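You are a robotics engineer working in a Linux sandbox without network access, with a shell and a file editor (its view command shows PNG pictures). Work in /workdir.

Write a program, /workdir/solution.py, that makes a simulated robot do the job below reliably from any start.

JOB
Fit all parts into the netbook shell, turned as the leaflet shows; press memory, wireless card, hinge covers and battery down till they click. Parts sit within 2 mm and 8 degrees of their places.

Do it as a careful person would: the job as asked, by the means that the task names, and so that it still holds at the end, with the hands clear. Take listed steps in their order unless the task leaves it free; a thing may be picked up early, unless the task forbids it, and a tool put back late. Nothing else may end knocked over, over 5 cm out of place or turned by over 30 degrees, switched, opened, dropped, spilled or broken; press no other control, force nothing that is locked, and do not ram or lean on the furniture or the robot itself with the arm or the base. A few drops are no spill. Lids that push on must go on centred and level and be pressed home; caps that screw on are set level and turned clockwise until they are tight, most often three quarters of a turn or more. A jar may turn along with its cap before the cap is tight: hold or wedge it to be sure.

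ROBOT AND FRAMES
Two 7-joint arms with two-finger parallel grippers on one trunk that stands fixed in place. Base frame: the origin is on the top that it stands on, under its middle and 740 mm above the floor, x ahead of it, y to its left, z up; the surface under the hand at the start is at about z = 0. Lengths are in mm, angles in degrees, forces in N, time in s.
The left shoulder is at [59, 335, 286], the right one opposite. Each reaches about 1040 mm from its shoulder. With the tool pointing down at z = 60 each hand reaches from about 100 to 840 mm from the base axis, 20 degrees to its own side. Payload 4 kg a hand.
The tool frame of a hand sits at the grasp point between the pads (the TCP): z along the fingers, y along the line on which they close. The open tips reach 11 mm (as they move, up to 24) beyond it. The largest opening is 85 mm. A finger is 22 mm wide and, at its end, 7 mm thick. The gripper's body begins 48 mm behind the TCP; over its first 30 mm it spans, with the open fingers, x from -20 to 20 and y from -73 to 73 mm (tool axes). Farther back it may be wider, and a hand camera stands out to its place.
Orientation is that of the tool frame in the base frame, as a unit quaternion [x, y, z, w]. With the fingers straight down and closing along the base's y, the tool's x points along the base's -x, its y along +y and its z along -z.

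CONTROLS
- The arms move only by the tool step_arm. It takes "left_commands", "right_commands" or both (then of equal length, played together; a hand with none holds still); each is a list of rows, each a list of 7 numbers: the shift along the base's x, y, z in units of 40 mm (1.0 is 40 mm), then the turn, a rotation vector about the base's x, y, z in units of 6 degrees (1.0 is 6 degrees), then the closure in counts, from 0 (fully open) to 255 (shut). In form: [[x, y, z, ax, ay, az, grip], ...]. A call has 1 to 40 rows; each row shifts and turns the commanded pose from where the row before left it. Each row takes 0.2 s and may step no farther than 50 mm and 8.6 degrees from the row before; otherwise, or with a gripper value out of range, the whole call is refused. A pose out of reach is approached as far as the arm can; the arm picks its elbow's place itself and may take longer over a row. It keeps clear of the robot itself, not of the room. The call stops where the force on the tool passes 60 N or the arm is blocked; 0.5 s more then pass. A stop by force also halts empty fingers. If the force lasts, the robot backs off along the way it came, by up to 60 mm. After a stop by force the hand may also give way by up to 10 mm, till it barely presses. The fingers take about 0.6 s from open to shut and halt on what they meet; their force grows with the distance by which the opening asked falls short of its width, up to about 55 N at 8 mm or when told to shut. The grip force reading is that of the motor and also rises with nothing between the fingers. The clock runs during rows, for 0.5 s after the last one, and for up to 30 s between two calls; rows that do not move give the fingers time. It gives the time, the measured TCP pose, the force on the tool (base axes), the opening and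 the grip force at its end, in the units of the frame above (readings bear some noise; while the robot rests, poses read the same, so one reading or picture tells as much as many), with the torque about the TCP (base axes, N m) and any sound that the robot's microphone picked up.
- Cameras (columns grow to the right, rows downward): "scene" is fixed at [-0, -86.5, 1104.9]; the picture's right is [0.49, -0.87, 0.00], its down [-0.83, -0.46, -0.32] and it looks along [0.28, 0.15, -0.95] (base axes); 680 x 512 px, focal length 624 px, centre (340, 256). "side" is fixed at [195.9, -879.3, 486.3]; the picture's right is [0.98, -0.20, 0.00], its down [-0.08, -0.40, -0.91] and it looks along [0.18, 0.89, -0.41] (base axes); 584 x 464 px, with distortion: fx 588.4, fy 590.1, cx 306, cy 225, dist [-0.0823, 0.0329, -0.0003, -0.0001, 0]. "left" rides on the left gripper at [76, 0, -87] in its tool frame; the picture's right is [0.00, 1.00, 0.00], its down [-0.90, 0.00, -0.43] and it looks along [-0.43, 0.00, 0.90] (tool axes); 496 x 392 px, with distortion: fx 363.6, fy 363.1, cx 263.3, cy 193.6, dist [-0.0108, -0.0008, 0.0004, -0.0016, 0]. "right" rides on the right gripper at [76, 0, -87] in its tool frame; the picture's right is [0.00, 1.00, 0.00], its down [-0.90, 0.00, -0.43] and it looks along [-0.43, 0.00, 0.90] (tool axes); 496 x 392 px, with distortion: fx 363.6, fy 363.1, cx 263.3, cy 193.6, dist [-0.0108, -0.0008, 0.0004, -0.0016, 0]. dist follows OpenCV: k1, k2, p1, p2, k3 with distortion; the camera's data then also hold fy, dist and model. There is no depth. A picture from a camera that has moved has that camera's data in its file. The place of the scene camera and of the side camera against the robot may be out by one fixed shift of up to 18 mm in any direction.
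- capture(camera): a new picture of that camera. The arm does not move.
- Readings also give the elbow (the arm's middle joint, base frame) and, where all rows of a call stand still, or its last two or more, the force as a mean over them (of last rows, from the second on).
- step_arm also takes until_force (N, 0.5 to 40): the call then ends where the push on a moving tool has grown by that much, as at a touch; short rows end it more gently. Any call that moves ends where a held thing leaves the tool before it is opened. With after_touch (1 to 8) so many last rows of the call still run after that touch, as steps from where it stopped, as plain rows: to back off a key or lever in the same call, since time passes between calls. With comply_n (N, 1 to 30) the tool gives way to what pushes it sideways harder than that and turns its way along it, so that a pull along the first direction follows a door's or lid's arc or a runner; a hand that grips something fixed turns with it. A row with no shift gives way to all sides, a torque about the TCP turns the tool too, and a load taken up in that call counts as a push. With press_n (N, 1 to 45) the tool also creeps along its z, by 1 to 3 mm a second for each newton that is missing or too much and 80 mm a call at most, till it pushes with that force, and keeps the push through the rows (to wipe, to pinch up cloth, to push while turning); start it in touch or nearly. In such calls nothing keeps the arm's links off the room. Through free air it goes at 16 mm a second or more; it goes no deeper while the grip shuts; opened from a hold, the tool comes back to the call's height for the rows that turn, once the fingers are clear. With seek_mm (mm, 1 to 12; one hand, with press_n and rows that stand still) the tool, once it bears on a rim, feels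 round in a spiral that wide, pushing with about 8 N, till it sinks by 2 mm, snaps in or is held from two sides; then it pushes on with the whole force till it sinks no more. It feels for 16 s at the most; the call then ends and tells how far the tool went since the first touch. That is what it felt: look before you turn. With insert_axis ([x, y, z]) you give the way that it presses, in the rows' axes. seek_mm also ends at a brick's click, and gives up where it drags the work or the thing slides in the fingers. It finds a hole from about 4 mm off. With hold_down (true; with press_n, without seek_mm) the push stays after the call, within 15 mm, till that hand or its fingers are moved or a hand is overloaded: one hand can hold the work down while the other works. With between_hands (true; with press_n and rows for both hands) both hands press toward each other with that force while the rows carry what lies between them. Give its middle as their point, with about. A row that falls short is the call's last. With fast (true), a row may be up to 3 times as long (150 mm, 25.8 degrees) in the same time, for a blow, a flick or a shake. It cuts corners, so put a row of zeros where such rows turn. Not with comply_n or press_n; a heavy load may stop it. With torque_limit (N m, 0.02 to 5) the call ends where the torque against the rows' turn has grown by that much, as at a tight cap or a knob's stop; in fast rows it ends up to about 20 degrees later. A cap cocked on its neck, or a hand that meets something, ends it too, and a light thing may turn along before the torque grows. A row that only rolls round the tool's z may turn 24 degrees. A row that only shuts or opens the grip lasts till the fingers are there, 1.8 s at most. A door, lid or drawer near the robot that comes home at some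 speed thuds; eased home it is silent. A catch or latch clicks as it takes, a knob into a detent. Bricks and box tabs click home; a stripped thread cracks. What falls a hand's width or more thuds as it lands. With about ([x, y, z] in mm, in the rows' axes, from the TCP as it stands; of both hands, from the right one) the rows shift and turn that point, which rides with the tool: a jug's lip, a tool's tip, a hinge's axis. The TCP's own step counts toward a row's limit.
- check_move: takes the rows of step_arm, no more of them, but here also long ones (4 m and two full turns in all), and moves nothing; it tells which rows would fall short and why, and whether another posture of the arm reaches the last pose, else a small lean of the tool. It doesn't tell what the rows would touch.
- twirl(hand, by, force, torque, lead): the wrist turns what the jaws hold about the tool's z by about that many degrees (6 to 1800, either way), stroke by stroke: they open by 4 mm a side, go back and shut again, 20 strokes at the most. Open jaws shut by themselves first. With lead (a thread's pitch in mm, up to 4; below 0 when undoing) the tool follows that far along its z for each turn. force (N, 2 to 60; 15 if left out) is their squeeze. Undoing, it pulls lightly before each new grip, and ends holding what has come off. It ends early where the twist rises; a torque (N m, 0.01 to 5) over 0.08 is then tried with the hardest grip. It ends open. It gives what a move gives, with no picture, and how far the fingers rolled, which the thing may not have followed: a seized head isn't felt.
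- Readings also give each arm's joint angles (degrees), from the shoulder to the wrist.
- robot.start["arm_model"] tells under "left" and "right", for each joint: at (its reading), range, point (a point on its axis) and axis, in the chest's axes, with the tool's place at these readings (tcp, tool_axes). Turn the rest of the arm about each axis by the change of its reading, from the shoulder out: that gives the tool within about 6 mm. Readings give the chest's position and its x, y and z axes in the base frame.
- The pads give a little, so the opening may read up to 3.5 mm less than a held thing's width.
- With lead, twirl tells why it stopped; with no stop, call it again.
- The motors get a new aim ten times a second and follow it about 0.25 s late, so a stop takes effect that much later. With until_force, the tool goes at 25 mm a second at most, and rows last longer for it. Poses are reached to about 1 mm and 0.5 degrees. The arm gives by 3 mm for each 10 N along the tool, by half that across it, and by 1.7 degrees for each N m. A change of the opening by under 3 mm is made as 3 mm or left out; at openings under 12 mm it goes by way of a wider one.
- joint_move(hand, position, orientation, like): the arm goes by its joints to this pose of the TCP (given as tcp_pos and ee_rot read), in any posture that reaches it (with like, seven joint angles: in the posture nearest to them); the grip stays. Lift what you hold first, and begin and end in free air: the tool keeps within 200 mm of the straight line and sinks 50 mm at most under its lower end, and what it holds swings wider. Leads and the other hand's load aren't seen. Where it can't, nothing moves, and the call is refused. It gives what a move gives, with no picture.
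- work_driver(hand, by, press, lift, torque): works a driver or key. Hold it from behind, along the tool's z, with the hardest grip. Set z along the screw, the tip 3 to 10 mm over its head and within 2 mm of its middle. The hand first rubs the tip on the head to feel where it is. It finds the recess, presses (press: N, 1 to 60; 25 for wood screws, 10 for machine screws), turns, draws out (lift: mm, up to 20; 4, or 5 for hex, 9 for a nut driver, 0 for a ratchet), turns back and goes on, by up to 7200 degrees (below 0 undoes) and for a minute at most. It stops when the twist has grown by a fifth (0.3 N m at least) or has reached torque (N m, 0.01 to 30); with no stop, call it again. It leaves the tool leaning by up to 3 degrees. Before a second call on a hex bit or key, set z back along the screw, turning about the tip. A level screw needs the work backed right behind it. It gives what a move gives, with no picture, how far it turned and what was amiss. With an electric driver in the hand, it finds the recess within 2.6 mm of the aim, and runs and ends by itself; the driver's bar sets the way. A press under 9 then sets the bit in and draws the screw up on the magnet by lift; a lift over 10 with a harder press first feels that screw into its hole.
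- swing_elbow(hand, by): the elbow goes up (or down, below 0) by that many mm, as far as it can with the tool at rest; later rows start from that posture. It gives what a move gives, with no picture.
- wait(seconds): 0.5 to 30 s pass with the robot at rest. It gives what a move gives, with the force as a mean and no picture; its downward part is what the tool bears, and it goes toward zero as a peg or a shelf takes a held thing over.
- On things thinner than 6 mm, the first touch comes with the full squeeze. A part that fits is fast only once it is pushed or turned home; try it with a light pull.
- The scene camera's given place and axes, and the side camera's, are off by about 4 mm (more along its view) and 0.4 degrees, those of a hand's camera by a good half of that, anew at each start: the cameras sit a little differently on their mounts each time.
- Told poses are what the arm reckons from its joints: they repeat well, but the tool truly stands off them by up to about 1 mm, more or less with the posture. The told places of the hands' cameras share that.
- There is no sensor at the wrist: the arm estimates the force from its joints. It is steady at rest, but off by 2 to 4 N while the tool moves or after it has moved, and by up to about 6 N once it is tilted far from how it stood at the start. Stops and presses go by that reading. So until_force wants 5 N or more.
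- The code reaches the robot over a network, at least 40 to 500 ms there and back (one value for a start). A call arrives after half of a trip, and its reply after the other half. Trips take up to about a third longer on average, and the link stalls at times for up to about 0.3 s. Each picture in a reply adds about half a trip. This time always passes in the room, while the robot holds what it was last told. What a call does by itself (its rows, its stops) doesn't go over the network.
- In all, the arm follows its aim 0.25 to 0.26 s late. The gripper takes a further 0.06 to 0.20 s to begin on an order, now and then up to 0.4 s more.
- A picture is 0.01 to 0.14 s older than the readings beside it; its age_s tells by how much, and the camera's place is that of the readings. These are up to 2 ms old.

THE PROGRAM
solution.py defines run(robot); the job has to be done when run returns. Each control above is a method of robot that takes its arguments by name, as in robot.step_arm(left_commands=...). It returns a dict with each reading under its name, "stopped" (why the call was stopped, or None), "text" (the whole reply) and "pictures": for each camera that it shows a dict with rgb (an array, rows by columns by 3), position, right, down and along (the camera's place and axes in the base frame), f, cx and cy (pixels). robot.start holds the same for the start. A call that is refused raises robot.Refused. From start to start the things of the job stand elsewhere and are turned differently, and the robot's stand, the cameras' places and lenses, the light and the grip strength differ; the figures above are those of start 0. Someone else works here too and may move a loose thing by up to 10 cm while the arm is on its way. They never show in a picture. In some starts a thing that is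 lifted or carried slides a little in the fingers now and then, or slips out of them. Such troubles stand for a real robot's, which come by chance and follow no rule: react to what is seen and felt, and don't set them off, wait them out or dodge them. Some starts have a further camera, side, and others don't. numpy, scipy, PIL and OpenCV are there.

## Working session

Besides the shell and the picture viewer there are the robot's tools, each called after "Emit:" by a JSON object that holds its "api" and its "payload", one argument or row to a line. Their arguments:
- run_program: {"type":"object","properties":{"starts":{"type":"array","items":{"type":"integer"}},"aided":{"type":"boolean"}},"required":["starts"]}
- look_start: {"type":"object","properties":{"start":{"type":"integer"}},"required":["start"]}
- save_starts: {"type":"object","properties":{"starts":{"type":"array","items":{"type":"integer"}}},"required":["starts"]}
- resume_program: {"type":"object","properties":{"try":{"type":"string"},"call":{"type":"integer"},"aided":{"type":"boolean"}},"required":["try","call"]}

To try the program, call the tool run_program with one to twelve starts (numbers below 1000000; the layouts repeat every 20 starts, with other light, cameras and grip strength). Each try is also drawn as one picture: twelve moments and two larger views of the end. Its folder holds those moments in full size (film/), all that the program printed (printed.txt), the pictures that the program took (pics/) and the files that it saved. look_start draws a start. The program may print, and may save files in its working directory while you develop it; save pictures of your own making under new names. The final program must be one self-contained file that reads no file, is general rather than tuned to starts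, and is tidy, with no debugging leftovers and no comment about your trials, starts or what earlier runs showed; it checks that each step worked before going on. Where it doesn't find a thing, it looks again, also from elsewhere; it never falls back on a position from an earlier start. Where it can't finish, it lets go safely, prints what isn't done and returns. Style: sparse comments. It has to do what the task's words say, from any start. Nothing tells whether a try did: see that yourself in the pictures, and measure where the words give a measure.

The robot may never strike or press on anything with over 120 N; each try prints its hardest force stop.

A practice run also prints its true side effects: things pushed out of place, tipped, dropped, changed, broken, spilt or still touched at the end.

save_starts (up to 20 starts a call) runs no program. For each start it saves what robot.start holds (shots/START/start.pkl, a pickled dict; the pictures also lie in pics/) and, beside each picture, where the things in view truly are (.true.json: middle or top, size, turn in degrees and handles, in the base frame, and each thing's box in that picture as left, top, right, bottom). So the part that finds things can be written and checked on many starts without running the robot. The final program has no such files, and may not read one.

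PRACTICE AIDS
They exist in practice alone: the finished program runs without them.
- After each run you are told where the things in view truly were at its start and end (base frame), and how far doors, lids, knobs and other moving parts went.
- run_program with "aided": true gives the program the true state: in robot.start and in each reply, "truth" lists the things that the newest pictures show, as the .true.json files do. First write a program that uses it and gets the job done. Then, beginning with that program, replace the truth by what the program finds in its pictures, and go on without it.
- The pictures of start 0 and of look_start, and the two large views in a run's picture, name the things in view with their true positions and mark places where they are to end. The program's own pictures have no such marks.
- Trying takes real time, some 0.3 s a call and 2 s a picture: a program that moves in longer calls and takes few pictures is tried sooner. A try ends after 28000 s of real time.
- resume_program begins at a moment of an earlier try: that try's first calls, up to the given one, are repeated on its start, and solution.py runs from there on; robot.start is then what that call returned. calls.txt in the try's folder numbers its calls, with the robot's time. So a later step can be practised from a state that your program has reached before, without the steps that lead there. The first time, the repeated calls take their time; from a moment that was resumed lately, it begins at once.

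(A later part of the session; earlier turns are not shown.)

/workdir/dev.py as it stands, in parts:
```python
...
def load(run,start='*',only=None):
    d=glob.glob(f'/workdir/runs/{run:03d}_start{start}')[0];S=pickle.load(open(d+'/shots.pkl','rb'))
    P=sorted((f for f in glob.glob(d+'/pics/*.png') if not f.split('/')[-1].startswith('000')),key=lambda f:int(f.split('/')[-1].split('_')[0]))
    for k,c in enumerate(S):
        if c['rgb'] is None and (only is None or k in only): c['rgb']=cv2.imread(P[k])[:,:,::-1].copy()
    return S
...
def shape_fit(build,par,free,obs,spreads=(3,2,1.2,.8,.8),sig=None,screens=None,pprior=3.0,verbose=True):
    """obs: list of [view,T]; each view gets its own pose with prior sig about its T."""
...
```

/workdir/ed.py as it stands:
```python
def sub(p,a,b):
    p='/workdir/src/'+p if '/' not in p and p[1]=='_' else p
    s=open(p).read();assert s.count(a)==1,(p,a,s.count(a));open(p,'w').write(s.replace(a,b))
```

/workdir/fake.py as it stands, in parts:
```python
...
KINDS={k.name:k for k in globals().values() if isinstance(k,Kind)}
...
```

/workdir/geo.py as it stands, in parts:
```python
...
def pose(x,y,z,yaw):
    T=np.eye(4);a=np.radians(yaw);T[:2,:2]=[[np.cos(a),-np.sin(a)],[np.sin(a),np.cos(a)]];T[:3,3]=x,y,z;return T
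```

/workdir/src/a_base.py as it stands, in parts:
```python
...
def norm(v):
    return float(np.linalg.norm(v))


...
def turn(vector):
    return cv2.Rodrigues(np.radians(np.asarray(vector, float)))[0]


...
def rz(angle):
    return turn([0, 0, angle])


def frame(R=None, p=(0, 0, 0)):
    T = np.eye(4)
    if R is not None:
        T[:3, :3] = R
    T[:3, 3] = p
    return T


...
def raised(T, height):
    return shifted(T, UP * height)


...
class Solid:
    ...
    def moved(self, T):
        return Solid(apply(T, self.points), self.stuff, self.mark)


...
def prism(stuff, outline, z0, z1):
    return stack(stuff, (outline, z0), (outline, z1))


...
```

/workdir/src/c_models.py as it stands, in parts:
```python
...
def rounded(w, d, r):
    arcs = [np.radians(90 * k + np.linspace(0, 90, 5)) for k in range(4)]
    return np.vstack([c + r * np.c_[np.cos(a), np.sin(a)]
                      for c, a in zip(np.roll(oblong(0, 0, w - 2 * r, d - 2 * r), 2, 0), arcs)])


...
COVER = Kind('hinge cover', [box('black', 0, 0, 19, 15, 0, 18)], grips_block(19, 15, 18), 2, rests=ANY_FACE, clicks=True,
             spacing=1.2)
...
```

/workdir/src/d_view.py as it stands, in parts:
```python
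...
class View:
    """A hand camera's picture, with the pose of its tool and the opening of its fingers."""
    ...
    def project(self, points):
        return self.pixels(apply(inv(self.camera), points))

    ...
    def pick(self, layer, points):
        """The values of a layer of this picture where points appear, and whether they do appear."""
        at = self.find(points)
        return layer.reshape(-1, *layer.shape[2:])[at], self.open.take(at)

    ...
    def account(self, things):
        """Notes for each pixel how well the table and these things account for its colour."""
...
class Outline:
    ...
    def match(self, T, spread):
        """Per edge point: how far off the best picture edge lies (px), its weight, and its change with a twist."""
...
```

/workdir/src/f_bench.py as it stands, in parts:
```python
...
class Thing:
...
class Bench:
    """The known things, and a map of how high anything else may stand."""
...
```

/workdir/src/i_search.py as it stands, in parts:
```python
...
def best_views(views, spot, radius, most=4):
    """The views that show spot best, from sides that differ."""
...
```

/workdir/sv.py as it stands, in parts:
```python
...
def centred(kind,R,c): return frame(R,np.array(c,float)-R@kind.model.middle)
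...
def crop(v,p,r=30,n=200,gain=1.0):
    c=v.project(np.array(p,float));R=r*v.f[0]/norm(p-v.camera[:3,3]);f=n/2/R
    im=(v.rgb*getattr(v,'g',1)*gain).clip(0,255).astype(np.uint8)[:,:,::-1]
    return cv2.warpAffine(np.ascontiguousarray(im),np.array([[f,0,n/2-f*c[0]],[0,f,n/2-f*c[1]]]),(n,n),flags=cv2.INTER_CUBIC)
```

```bash
cd /workdir; for s in 1 3 7; do echo == $s; grep -E "^  (seen|not)|^calib" runs/013_start$s/log.txt | awk '/not/{ if ($(NF-1) ~ /q0\.[3-9]|q1/) print; next} /calib/{print; next} {split($(NF-1),a,"q"); if (a[2]<0.95) print}' | cut -c1-170; python3 - <<E
import pickle,collections
h,t,th=pickle.load(open('runs/013_start$s/bench.pkl','rb'));c=collections.Counter(n for n,T in th)
print({k:v-c[k] for k,v in {'speaker':2,'card reader':1,'flash drive':1,'port board':1,'charging inlet':1,'drive buffer':2,'main board':1,'coin cell':1,'wireless card':1,'memory module':1,'fan':1,'heat sink':1,'hinge':2,'hinge cover':2,'battery':1}.items() if v!=c[k]})
E
done
```

```text
== 1
calib [ 0.04  0.64 -3.68 -0.05 -0.01  0.07 -1.71 -0.49  0.59  0.    0.04 -0.1 ] [-0.87  0.21  0.06] [np.float64(0.58), np.float64(0.65), np.float64(0.6), np.float64(0.58)
calib [ 0.85  0.9  -0.81  0.02  0.    0.18  0.81  0.66  0.35  0.    0.01 -0.07] [-0.03  0.25  0.28] [np.float64(0.71), np.float64(0.72), np.float64(0.67), np.float64(0.69
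  not battery [ 517.08 -595.86   10.66] c-0.06 e0.80 s0.00 q0.74 4
  not battery [ 510.28 -586.04   10.38] c-0.17 e0.60 s0.00 q0.44 4
  not main board [395.4   45.74  19.22] c-0.04 e0.47 s0.00 q0.39 4
  not main board [395.22  45.46  19.82] c-0.04 e0.43 s0.00 q0.35 3
  not battery [ 520.6  -596.49   17.88] c-0.11 e0.54 s0.00 q0.39 4
  not heat sink [477.72 -40.7   13.52] c0.00 e0.64 s0.00 q0.64 4
  not heat sink [477.69 -40.76  13.66] c0.01 e0.61 s0.00 q0.62 4
  not memory module [ 258.55 -109.11   17.31] c-0.02 e0.70 s0.00 q0.63 4
  not heat sink [477.81 -40.57  13.24] c0.01 e0.60 s0.00 q0.61 4
  not heat sink [477.77 -40.61  13.53] c-0.00 e0.60 s0.00 q0.60 4
  not memory module [ 258.26 -109.19   16.71] c-0.03 e0.63 s0.00 q0.56 4
  not port board [ 641.63 -467.22   23.27] c0.22 e0.23 s0.00 q0.41 4
  not card reader [ 696.25 -365.89   13.95] c-0.04 e0.88 s0.00 q0.84 4
  not card reader [ 696.24 -365.88   14.  ] c-0.04 e0.85 s0.00 q0.81 4
  not card reader [ 696.25 -365.88   13.99] c-0.04 e0.84 s0.00 q0.80 4
  seen hinge cover [ 691.32 -594.65   13.03] c0.49 e0.43 s0.02 q0.89 3
  not card reader [ 696.14 -365.98   13.77] c-0.05 e0.80 s0.00 q0.76 4
  not hinge cover [ 334.38 -471.91    6.84] c0.17 e0.68 s0.00 q0.84 4
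  not charging inlet [ 840.56 -359.98    6.78] c0.09 e0.64 s0.00 q0.73 4
  not charging inlet [ 840.56 -359.97    6.77] c0.09 e0.63 s0.00 q0.73 4
  not charging inlet [ 840.56 -359.98    6.76] c0.10 e0.63 s0.00 q0.73 4
  not coin cell [ 634.92 -478.32    8.93] c0.00 e0.48 s0.01 q0.47 4
  not coin cell [ 331.42 -374.06    8.69] c-0.04 e0.53 s0.01 q0.44 4
  not foam pad [417.84 -57.66  15.02] c0.25 e0.27 s0.06 q0.38 4
  not foam pad [ 232.98 -417.59   11.56] c-0.18 e0.53 s0.00 q0.35 4
  not coin cell [ 231.1  -418.93    9.84] c-0.07 e0.47 s0.01 q0.35 4
  not foam pad [ 326.25 -374.03   11.62] c-0.21 e0.53 s0.00 q0.31 4
{'hinge cover': 1}
== 3
calib [-0.59  0.21 -1.12  0.01 -0.1  -0.   -0.3  -1.15  1.28 -0.07  0.04  0.01] [ 0.13 -0.92  0.05] [np.float64(0.72), np.float64(0.67), np.float64(0.72), np.float64(0.74
calib [ 1.25  2.29 -3.07 -0.05  0.03  0.01 -1.31  1.17  0.21 -0.01 -0.01  0.08] [-0.4  -0.22  0.18] [np.float64(0.63), np.float64(0.67), np.float64(0.61), np.float64(0.61
  not battery [245.57  69.11  17.78] c-0.04 e0.62 s0.01 q0.57 4
  not battery [245.35  69.04  18.71] c-0.03 e0.59 s0.00 q0.55 4
  not battery [245.49  68.86  17.98] c-0.03 e0.59 s0.01 q0.55 4
  not main board [510.83 308.32  21.5 ] c-0.04 e0.54 s0.00 q0.46 4
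  not memory module [305.15 290.01  16.53] c-0.03 e0.70 s0.01 q0.65 4
  not memory module [305.3  289.82  16.37] c-0.05 e0.70 s0.01 q0.63 4
  not heat sink [372.05 211.82  14.74] c0.00 e0.65 s0.00 q0.65 4
  not heat sink [372.06 211.84  14.63] c0.00 e0.65 s0.00 q0.65 4
  not heat sink [372.05 211.82  14.77] c0.00 e0.65 s0.00 q0.65 4
  not heat sink [372.06 211.85  14.63] c0.00 e0.64 s0.00 q0.64 4
  not fan [370.39 304.35  13.98] c-0.07 e0.55 s0.00 q0.47 4
  not port board [ 318.68 -340.7    20.41] c0.17 e0.32 s0.00 q0.45 4
  not port board [ 353.63 -224.38   14.6 ] c0.17 e0.24 s0.00 q0.37 4
  not memory module [305.43 274.12  17.39] c-0.24 e0.57 s0.01 q0.32 4
  seen foam pad [ 488.94 -299.77   11.7 ] c0.60 e0.32 s0.00 q0.91 4
  not hinge cover [ 230.62 -187.59   16.4 ] c0.42 e0.47 s0.00 q0.89 4
  not card reader [ 425.97 -208.85   13.42] c-0.04 e0.77 s0.00 q0.73 4
  not card reader [ 425.97 -208.85   13.42] c-0.04 e0.73 s0.00 q0.69 4
  not card reader [ 425.84 -208.94   13.58] c-0.03 e0.63 s0.00 q0.60 4
  not card reader [ 425.84 -208.95   13.56] c-0.03 e0.61 s0.00 q0.58 4
  not hinge [576.1  188.73  11.66] c0.67 e0.39 s0.30 q0.57 4
  not foam pad [ 226.92 -189.11    8.62] c0.25 e0.43 s0.03 q0.60 4
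  not charging inlet [ 468.96 -300.13   14.67] c0.10 e0.48 s0.00 q0.57 4
  not charging inlet [ 469.04 -299.56   15.1 ] c0.09 e0.49 s0.00 q0.54 4
  not speaker [ 230.28 -187.61   12.07] c0.20 e0.35 s0.01 q0.49 4
  not coin cell [ 316.46 -333.13    7.27] c0.00 e0.45 s0.02 q0.43 4
  not coin cell [ 361.01 -223.02    8.17] c-0.00 e0.45 s0.01 q0.43 4
  not foam pad [169.43 162.34  11.15] c-0.13 e0.51 s0.00 q0.37 4
  not speaker [289.11 369.96   9.65] c-0.10 e0.51 s0.00 q0.36 4
  not coin cell [167.72 163.65  11.64] c-0.06 e0.48 s0.00 q0.37 4
{'speaker': 1}
== 7
calib [ 1.04  0.16  3.77 -0.    0.18 -0.07 -2.78 -0.93 -0.1  -0.03 -0.01  0.12] [-0.54  1.24  0.01] [np.float64(0.65), np.float64(0.61), np.float64(0.61), np.float64(0.63
calib [-2.3   0.08  0.89 -0.05 -0.04 -0.04  1.33 -1.2  -0.3  -0.04  0.01 -0.07] [-0.24 -1.42 -0.06] [np.float64(0.69), np.float64(0.7), np.float64(0.76), np.float64(0.68)
  not battery [ 201.   -100.03   19.57] c-0.03 e0.66 s0.00 q0.63 4
  not main board [418.38 154.46  21.62] c-0.02 e0.60 s0.00 q0.58 4
  not battery [ 200.57 -100.09   18.25] c-0.03 e0.62 s0.00 q0.59 4
  not main board [418.36 154.41  21.71] c-0.02 e0.59 s0.00 q0.53 4
  not battery [ 201.61 -100.28   19.63] c-0.03 e0.48 s0.00 q0.44 4
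  not heat sink [322.36 111.4   14.08] c-0.01 e0.74 s0.00 q0.74 4
  not heat sink [322.31 111.44  13.75] c-0.00 e0.72 s0.00 q0.71 4
  not heat sink [322.48 111.37  14.64] c-0.01 e0.65 s0.00 q0.64 4
  not heat sink [322.48 111.36  14.57] c-0.01 e0.65 s0.00 q0.64 4
  not memory module [255.71 189.52  17.24] c-0.07 e0.69 s0.00 q0.61 4
  not memory module [255.54 189.28  17.52] c-0.08 e0.63 s0.00 q0.55 4
  not memory module [255.5  189.33  17.12] c-0.08 e0.60 s0.00 q0.52 4
  not port board [ 306.45 -320.48   14.52] c0.27 e0.29 s0.00 q0.52 4
  not fan [331.4  224.53  13.19] c-0.09 e0.51 s0.01 q0.41 4
  not port board [254.39  96.91  16.53] c0.13 e0.35 s0.00 q0.44 4
  not port board [ 288.94 -416.1    24.69] c0.16 e0.28 s0.00 q0.39 4
  not foam strip [162.78  47.95  27.35] c0.32 e0.27 s0.16 q0.30 4
  not hinge cover [  92.02 -133.      6.17] c0.18 e0.72 s0.00 q0.85 4
  not hinge [533.75 109.17  12.07] c0.78 e0.43 s0.33 q0.66 4
  not card reader [ 470.42 -106.67   13.74] c-0.06 e0.63 s0.02 q0.54 4
  not charging inlet [ 354.98 -399.     15.28] c0.12 e0.51 s0.00 q0.63 4
  not charging inlet [ 354.98 -399.     15.26] c0.12 e0.48 s0.00 q0.59 4
  not hinge cover [ 104.87 -265.1     6.82] c0.17 e0.37 s0.00 q0.54 4
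  not card reader [ 470.96 -106.55   12.8 ] c-0.05 e0.54 s0.03 q0.45 4
  not card reader [ 470.96 -106.55   12.78] c-0.05 e0.54 s0.03 q0.45 4
  not speaker [160.05  47.16  14.76] c-0.12 e0.61 s0.01 q0.44 4
  not card reader [ 471.29 -105.59   11.11] c-0.06 e0.53 s0.04 q0.41 4
  not foam pad [  92.34 -130.06    9.23] c0.07 e0.43 s0.01 q0.45 4
  not coin cell [ 287.11 -408.09    8.05] c0.01 e0.46 s0.02 q0.44 4
  not speaker [  94.32 -131.85    4.09] c0.04 e0.45 s0.00 q0.44 4
  not coin cell [ 93.88 -63.15  11.59] c-0.05 e0.54 s0.01 q0.43 4
  not coin cell [ 312.78 -325.14   10.13] c0.01 e0.40 s0.01 q0.39 4
  not foam pad [ 87.92 -62.91  10.93] c-0.18 e0.56 s0.00 q0.37 4
  not hinge cover [161.24  50.5   13.01] c-0.08 e0.48 s0.01 q0.30 4
{'hinge cover': 2}
```

```bash
cd /workdir && export OMP_NUM_THREADS=1 OPENBLAS_NUM_THREADS=1 && cat > rv.py <<'E'
from fake import *
def rviews(run,st,pick=lambda c:True,final=True):
    S=load(run,st,only=());idx=[k for k,c in enumerate(S) if pick(c)];S=load(run,st,only=set(idx));V=[]
    for k in idx:
        c=S[k];m,g=(S[-1] if final else c)['cal'][c['hand']];v=View(c,c['hand'],m,c['width'] or 85,g);v.g=g;v.tag=c['tag'];v.c_=c;v.k=k;V.append(v)
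    return V,S
def rbench(c):
    b=Bench([]);b.table=c['table'];b.things=[Thing(KINDS[n],T) for n,T,_ in c['things']];return b
E
cat > t10.py <<'E'
from rv import *
rows=[]
for st,p in ((1,(334,-472,8)),(7,(92,-133,8)),(7,(105,-265,8)),(3,(230,-188,10))):
    V,S=rviews(13,st,lambda c:not c['tag'].startswith('insp'));p=np.array(p,float);b=rbench(S[-1]);ch=best_views(V,p,15);row=[]
    for v in ch:
        v.account(b.things);row.append(crop(v,p,25,150));rgb=v.rgb;g=v.g;v.rgb=np.dstack([v.known*255]*3);v.g=1;row.append(crop(v,p,25,150));v.rgb=rgb;v.g=g
        print(st,v.side,np.round(v.g,2),v.pick(v.image,p[None])[0].round(),end=' | ')
    print();rows.append(np.hstack(row))
cv2.imwrite('v/a.png',np.vstack(rows))
E
timeout 300 python3 t10.py
```

```text
1 right [1.14 1.14 1.21] [[78. 76. 75.]] | 1 right [1.14 1.14 1.21] [[80. 80. 79.]] | 1 right [1.14 1.14 1.21] [[87. 87. 86.]] | 1 left [1.04 1.05 1.11] [[45. 41. 35.]] | 
7 left [1.09 1.18 1.22] [[86. 84. 84.]] | 7 right [1.23 1.33 1.39] [[85. 84. 83.]] | 7 left [1.09 1.18 1.22] [[89. 89. 86.]] | 7 left [1.09 1.18 1.22] [[88. 87. 86.]] | 
7 left [1.09 1.18 1.22] [[76. 76. 76.]] | 7 right [1.23 1.33 1.39] [[202. 201. 195.]] | 7 right [1.23 1.33 1.39] [[73. 72. 72.]] | 7 right [1.23 1.33 1.39] [[77. 76. 75.]] | 
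3 left [0.99 1.01 1.04] [[70. 69. 69.]] | 3 right [0.91 0.93 0.95] [[66. 66. 64.]] | 3 right [0.91 0.93 0.95] [[74. 75. 74.]] | 3 left [0.99 1.01 1.04] [[76. 75. 75.]] | 
```

View /workdir/v/a.png

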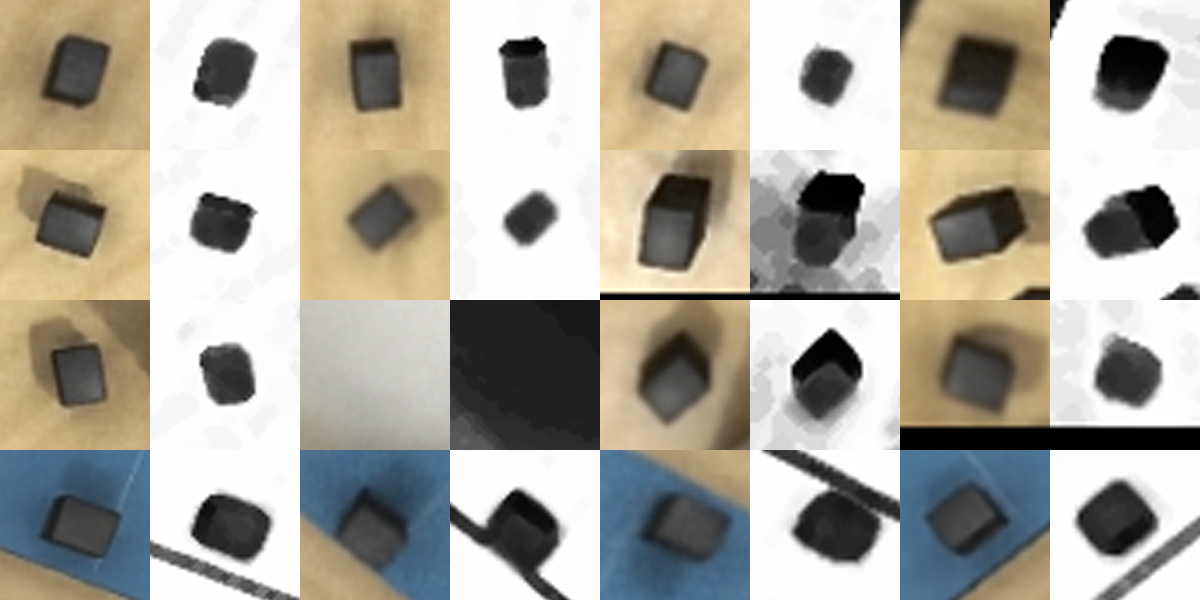

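```bash
cd /workdir && python3 - <<'E'
import re,collections,glob
D=collections.defaultdict(list)
for s in range(10):
    for l in open(f'runs/013_start{s}/log.txt'):
        if l.startswith('study'):
            name=re.match(r'study ([a-z ]+) \d',l).group(1);l2=l.replace('np.float64','').replace('array','')
            x=re.findall(r'\]\), (\d+), \(?(-?[\d.]+)',l2)
            D[name].append('%d:'%s+'/'.join('%s(%s)'%(q,t) if t!='0' else q for t,q in x[:2]))
for k,v in D.items(): print(k,' '.join(v))
E
```

```text
battery 0:1.49/1.48 1:1.58/1.58 2:1.46/1.46 3:1.45/1.45 4:1.5(6)/1.48(6) 5:1.59/1.59 6:1.49(7)/1.48(7) 7:1.5/1.5 8:1.48/1.48 9:1.54/1.54
hinge cover 0:0.95(90)/0.94(90) 0:1.16(10)/1.13(94) 1:1.14(12)/1.08(167) 2:1.03(90)/1.03(90) 2:1.1(90)/1.09(90) 3:1.11/1.09(90) 3:0.88(90)/0.87(90) 4:0.9(90)/0.89(90) 4:1.22/1.19(90) 5:0.97(93)/0.92 5:0.94(90)/0.93(90) 6:1.05/1.04(3) 6:1.02(90)/0.99(90) 8:0.93(90)/0.92(90) 8:0.98(4)/0.98(3) 9:0.97/0.96(90) 9:1.01(90)/1.01(90)
speaker 0:1.44/1.44 0:1.46/1.45 1:1.38/1.38 1:1.32/1.3 2:1.38/1.38 2:1.31/1.28(1) 3:1.32/1.29(1) 4:1.42/1.42 4:1.44/1.44 5:1.48/1.44(1) 5:1.4(14)/1.4(14) 6:1.43/1.43 6:1.39/1.38 7:1.2/1.17(1) 7:1.29(25)/1.29(26) 8:1.48/1.48 8:1.44/1.44 9:1.48/1.43(1)
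coin cell 0:1.4/1.38(3) 1:1.4/1.28(13) 2:1.28(3)/1.27 3:1.34/1.32(2) 4:1.34/1.33 5:1.35/1.33(2) 6:1.48/1.48 7:1.31/1.27(3) 8:1.45/1.41(3) 9:1.38/1.33(13)
memory module 0:1.33/1.33 1:1.38/1.38 2:1.3/1.27(1) 3:1.34/1.34 4:1.31/1.31 5:1.35/1.35 6:1.29/1.29 7:1.32/1.29(1) 8:1.37/1.33(1) 9:1.2(4)/1.2(4)
wireless card 0:1.36/1.36 1:1.41/1.41 2:1.4/1.37(1) 3:1.3/1.3 4:1.37/1.37 5:1.38/1.35(1) 6:1.4/1.39 7:1.26/1.24(2) 8:1.26/1.26 9:1.41/1.41
fan 0:1.43/1.42 1:1.21/1.21 2:1.35/1.34 3:1.28/1.28 4:1.37(17)/1.37(17) 5:1.45/1.45 6:1.38/1.38 7:1.3/1.3 8:1.39/1.39 9:1.39/1.38
main board 0:1.18/1.18 1:1.01(9)/0.51 2:1.13(7)/0.65 3:1.19(8)/1.19(8) 4:1.16(8)/1.15(8) 5:1.1(12)/1.1(12) 6:1.14(9)/1.14(9) 7:1.13/1.13 8:1.13(8)/1.13(8) 9:1.19(8)/1.18(8)
heat sink 0:1.27/1.27 1:1.22/1.22 2:1.33/1.33 3:1.31/1.27(1) 4:1.2/1.2 5:1.3/1.3 6:1.16/1.16 7:1.25/1.25 8:1.25/1.21(1) 9:1.26/1.25
hinge 0:0.97(33)/0.93(31) 0:1.53/1.52 1:1.5/1.5 1:1.45/1.45 2:1.49/1.48 2:1.39/1.35(1) 3:1.47/1.47 3:1.44/1.42 4:1.48/1.48 4:1.14(24)/1.13(24) 5:1.45/1.45 5:1.16(21)/1.16(20) 6:1.45/1.44 6:1.13(15)/0.88 7:1.37/1.37 7:1.31/1.3 8:1.46/1.46 8:1.49/1.49 9:1.5/1.5 9:1.42/1.39(1)
flash drive 0:1.39/1.39 1:1.49/1.49 2:1.47/1.47 3:1.46/1.46 4:1.48/1.48 5:1.47/1.47 6:1.43/1.43 7:1.39/1.39 8:1.43/1.43 9:1.51/1.51
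port board 0:1.1(14)/1.1(14) 1:1.28/1.28 2:1.17/1.13(1) 3:1.08/1.08 4:1.08(15)/1.08(14) 5:1.17(9)/1.17(9) 6:1.16/1.14(1) 7:0.99(11)/0.7 8:1.23/1.23 9:1.14(15)/1.14(15)
charging inlet 0:1.43/1.4(1) 1:1.37/1.34(1) 2:1.42/1.39(2) 3:1.3/1.28(2) 4:1.37/1.34(1) 5:1.4/1.37(1) 6:1.39/1.36(1) 7:1.29/1.26(1) 8:1.43/1.41(1) 9:1.47(2)/1.46
card reader 0:1.63/1.59(1) 1:1.6/1.6 2:1.52/1.52 3:1.69/1.69 4:1.57(24)/1.56(24) 5:1.53/1.53 6:1.5/1.5 7:1.56/1.56 8:1.6/1.59 9:1.69/1.69
drive buffer 0:1.45/1.43 0:1.34(2)/1.32 1:1.53(1)/1.5 1:1.52/1.44(1) 2:1.25(91)/1.23(89) 2:1.41/1.4 3:1.66/1.65 3:1.42/1.4 4:1.62/1.62(1) 4:1.48/1.47 5: 5:1.58/1.56 6:1.48/1.43(1) 6:1.55/1.52 7:1.42/1.36(2) 7:1.4/1.4 8:1.59/1.56 8:1.57/1.55 9:1.42/1.4(1) 9:1.58/1.54
```

```bash
cd /workdir && export OMP_NUM_THREADS=1 OPENBLAS_NUM_THREADS=1 && cat > t11.py <<'E'
from rv import *
rows=[]
for st in range(10):
    V,S=rviews(13,st,lambda c:c['tag']=='inspect hinge cover');b=rbench(S[-1]);row=[]
    for t in [t for t in b.things if t.kind is COVER]:
        W=[v for v in V if norm(v.project(t.middle)-v.c)<60]
        row+=[crop(v,t.middle,19,140,1.5) for v in W[:3]]
    row+=[np.zeros((140,140,3),np.uint8)]*(6-len(row))
    if st!=7: rows.append(np.hstack(row))
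cv2.imwrite('v/a.png',np.vstack(rows))
E
timeout 300 python3 t11.py
```

```text
(no output)
```

View /workdir/v/a.png

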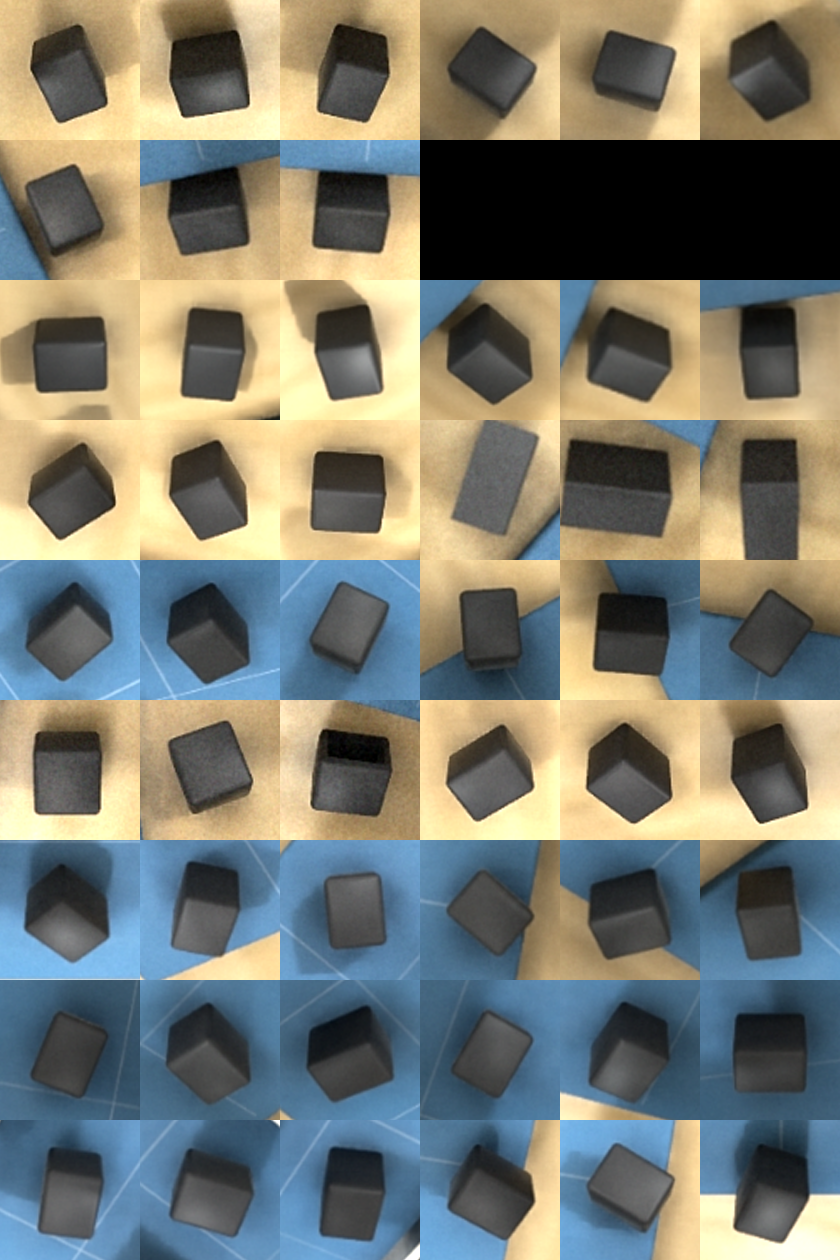

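```bash
cd /workdir && export OMP_NUM_THREADS=1 OPENBLAS_NUM_THREADS=1 && cat > t12.py <<'E'
from rv import *
D=[]
for st in (0,1,2,3,4,5,6,8,9):
    V,S=rviews(13,st,lambda c:c['tag']=='inspect hinge cover');b=rbench(S[-1])
    for t in [t for t in b.things if t.kind is COVER]:
        W=[v for v in V if norm(v.project(t.middle)-v.c)<60][:3];D.append((st,t,W,b))
pickle.dump([(st,t.pose,W,b.table,[(x.kind.name,x.pose) for x in b.things]) for st,t,W,b in D],open('v/covers.pkl','wb'))
row=[]
for st,t,W,b in D:
    if st==5 and not row: row=[crop(v,t.middle,17,330,3.) for v in W]
    a=[k for k in range(3) if abs(t.pose[2,k])<.6];x=t.pose[:3,a[0]];T=centred(COVER,rz(math.degrees(math.atan2(x[1],x[0]))),t.middle)
    def build(p): return [prism('black',rounded(p['w'],p['d'],.8)+[p['x'],p['y']],p['z']-p['h']/2,p['z']+p['h']/2).moved(frame(turn([p['a'],p['b'],p['c']])))]
    T=raised(T,9);size=COVER.model.size
    try: par,_=shape_fit(build,dict(w=size[a[0]],d=size[a[1]],h=size[3-sum(a)],x=0,y=0,z=0,a=0,b=0,c=0),list('wdhxyzabc'),[[v,T] for v in W],spreads=(4,3,2,1.2,1,.8),sig=[.25]*3+[.1]*3,pprior=5,verbose=False)
    except Exception as e: print(e);continue
    print(st,' '.join('%s %.1f'%(k,par[k]) for k in 'wdhab'),'bottom %.1f'%(T[2,3]+par['z']-par['h']/2-b.table))
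cv2.imwrite('v/a.png',np.hstack(row))
E
timeout 300 python3 t12.py
```

```text
0 w 14.5 d 18.5 h 15.8 a -0.2 b -0.4 bottom 0.9
0 w 18.6 d 14.3 h 15.5 a -1.8 b -1.1 bottom 0.3
1 w 18.9 d 14.2 h 15.8 a 0.1 b 0.2 bottom 0.4
2 w 14.2 d 18.7 h 15.6 a 0.1 b -0.9 bottom 1.3
2 w 14.6 d 18.3 h 15.6 a 1.6 b -0.7 bottom 0.9
3 w 18.7 d 14.4 h 15.8 a 0.4 b -0.2 bottom 1.0
3 w 22.7 d 14.9 h 19.3 a -0.1 b -0.2 bottom 1.0
4 w 14.5 d 18.5 h 15.8 a -0.2 b -0.1 bottom 9.5
4 w 18.8 d 14.9 h 15.5 a -2.4 b -0.2 bottom 9.6
5 w 18.4 d 17.4 h 13.0 a -0.1 b -0.9 bottom 0.9
5 w 14.5 d 18.5 h 15.9 a 0.0 b 0.0 bottom 1.5
6 w 18.2 d 14.4 h 15.8 a -0.3 b -0.9 bottom 9.6
6 w 18.3 d 14.4 h 15.8 a -0.6 b 0.1 bottom 9.6
8 w 14.5 d 18.5 h 15.8 a 0.1 b 0.1 bottom 9.0
8 w 18.7 d 14.4 h 15.7 a 0.8 b -0.7 bottom 9.2
9 w 18.2 d 14.5 h 16.1 a -0.0 b -0.5 bottom 9.1
9 w 14.4 d 18.4 h 15.8 a -0.3 b 0.1 bottom 9.5
```

View /workdir/v/a.png

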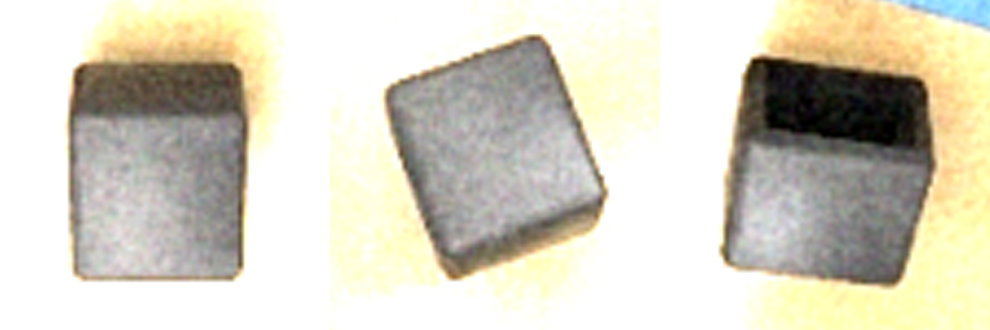

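```bash
cd /workdir && grep -E "^  (seen|not) (speaker|hinge cover)" runs/013_start3/log.txt | cut -c1-120; grep -hE "^  seen (speaker|hinge cover)" runs/013_start?/log.txt | awk '{print $2,$(NF-4),$(NF-3),$(NF-2),$(NF-1)}' | sort | awk '{printf "%s; ", $0}'
```

```text
  seen speaker [171.37 162.56   7.53] c0.53 e0.73 s0.00 q1.26 4
  seen hinge cover [288.04 369.74  17.06] c0.67 e0.55 s0.03 q1.14 4
  seen hinge cover [ 171.67 -165.59    7.72] c0.30 e0.68 s0.00 q0.98 4
  not hinge cover [ 230.62 -187.59   16.4 ] c0.42 e0.47 s0.00 q0.89 4
  not speaker [ 230.28 -187.61   12.07] c0.20 e0.35 s0.01 q0.49 4
  not speaker [289.11 369.96   9.65] c-0.10 e0.51 s0.00 q0.36 4
  not hinge cover [175.94 162.38   8.95] c-0.20 e0.54 s0.01 q0.28 4
  not hinge cover [ 488.68 -298.54   13.58] c-0.13 e0.30 s0.00 q0.13 4
  not speaker [ 171.06 -166.1     2.88] c-0.35 e0.52 s0.00 q0.08 4
  not speaker [ 488.08 -298.3    12.1 ] c-0.15 e0.24 s0.00 q-0.00 4
  not hinge cover [466.12 211.71  12.13] c-0.05 e0.18 s0.11 q-0.07 4
hinge c0.30 e0.68 s0.00 q0.98; hinge c0.33 e0.59 s0.00 q0.92; hinge c0.33 e0.67 s0.00 q1.00; hinge c0.36 e0.61 s0.00 q0.97; hinge c0.40 e0.57 s0.00 q0.97; hinge c0.41 e0.55 s0.00 q0.91; hinge c0.41 e0.56 s0.00 q0.97; hinge c0.42 e0.58 s0.00 q0.96; hinge c0.45 e0.62 s0.01 q1.00; hinge c0.46 e0.66 s0.00 q1.13; hinge c0.49 e0.43 s0.02 q0.89; hinge c0.51 e0.37 s0.00 q0.88; hinge c0.53 e0.52 s0.02 q1.02; hinge c0.53 e0.66 s0.01 q1.17; hinge c0.53 e0.67 s0.00 q1.20; hinge c0.54 e0.59 s0.06 q1.01; hinge c0.67 e0.55 s0.03 q1.14; speaker c0.32 e0.78 s0.00 q1.10; speaker c0.35 e0.73 s0.00 q1.09; speaker c0.37 e0.74 s0.00 q1.11; speaker c0.46 e0.65 s0.00 q1.11; speaker c0.47 e0.64 s0.00 q1.10; speaker c0.47 e0.73 s0.00 q1.20; speaker c0.47 e0.78 s0.00 q1.25; speaker c0.48 e0.71 s0.00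 q1.19; speaker c0.49 e0.67 s0.00 q1.16; speaker c0.49 e0.73 s0.00 q1.22; speaker c0.49 e0.76 s0.00 q1.25; speaker c0.51 e0.74 s0.02 q1.23; speaker c0.51 e0.75 s0.00 q1.26; speaker c0.53 e0.73 s0.00 q1.26; speaker c0.53 e0.74 s0.00 q1.27; speaker c0.55 e0.65 s0.00 q1.20; speaker c0.58 e0.71 s0.01 q1.23; speaker c0.58 e0.74 s0.02 q1.25; speaker c0.62 e0.63 s0.01 q1.19; 
```

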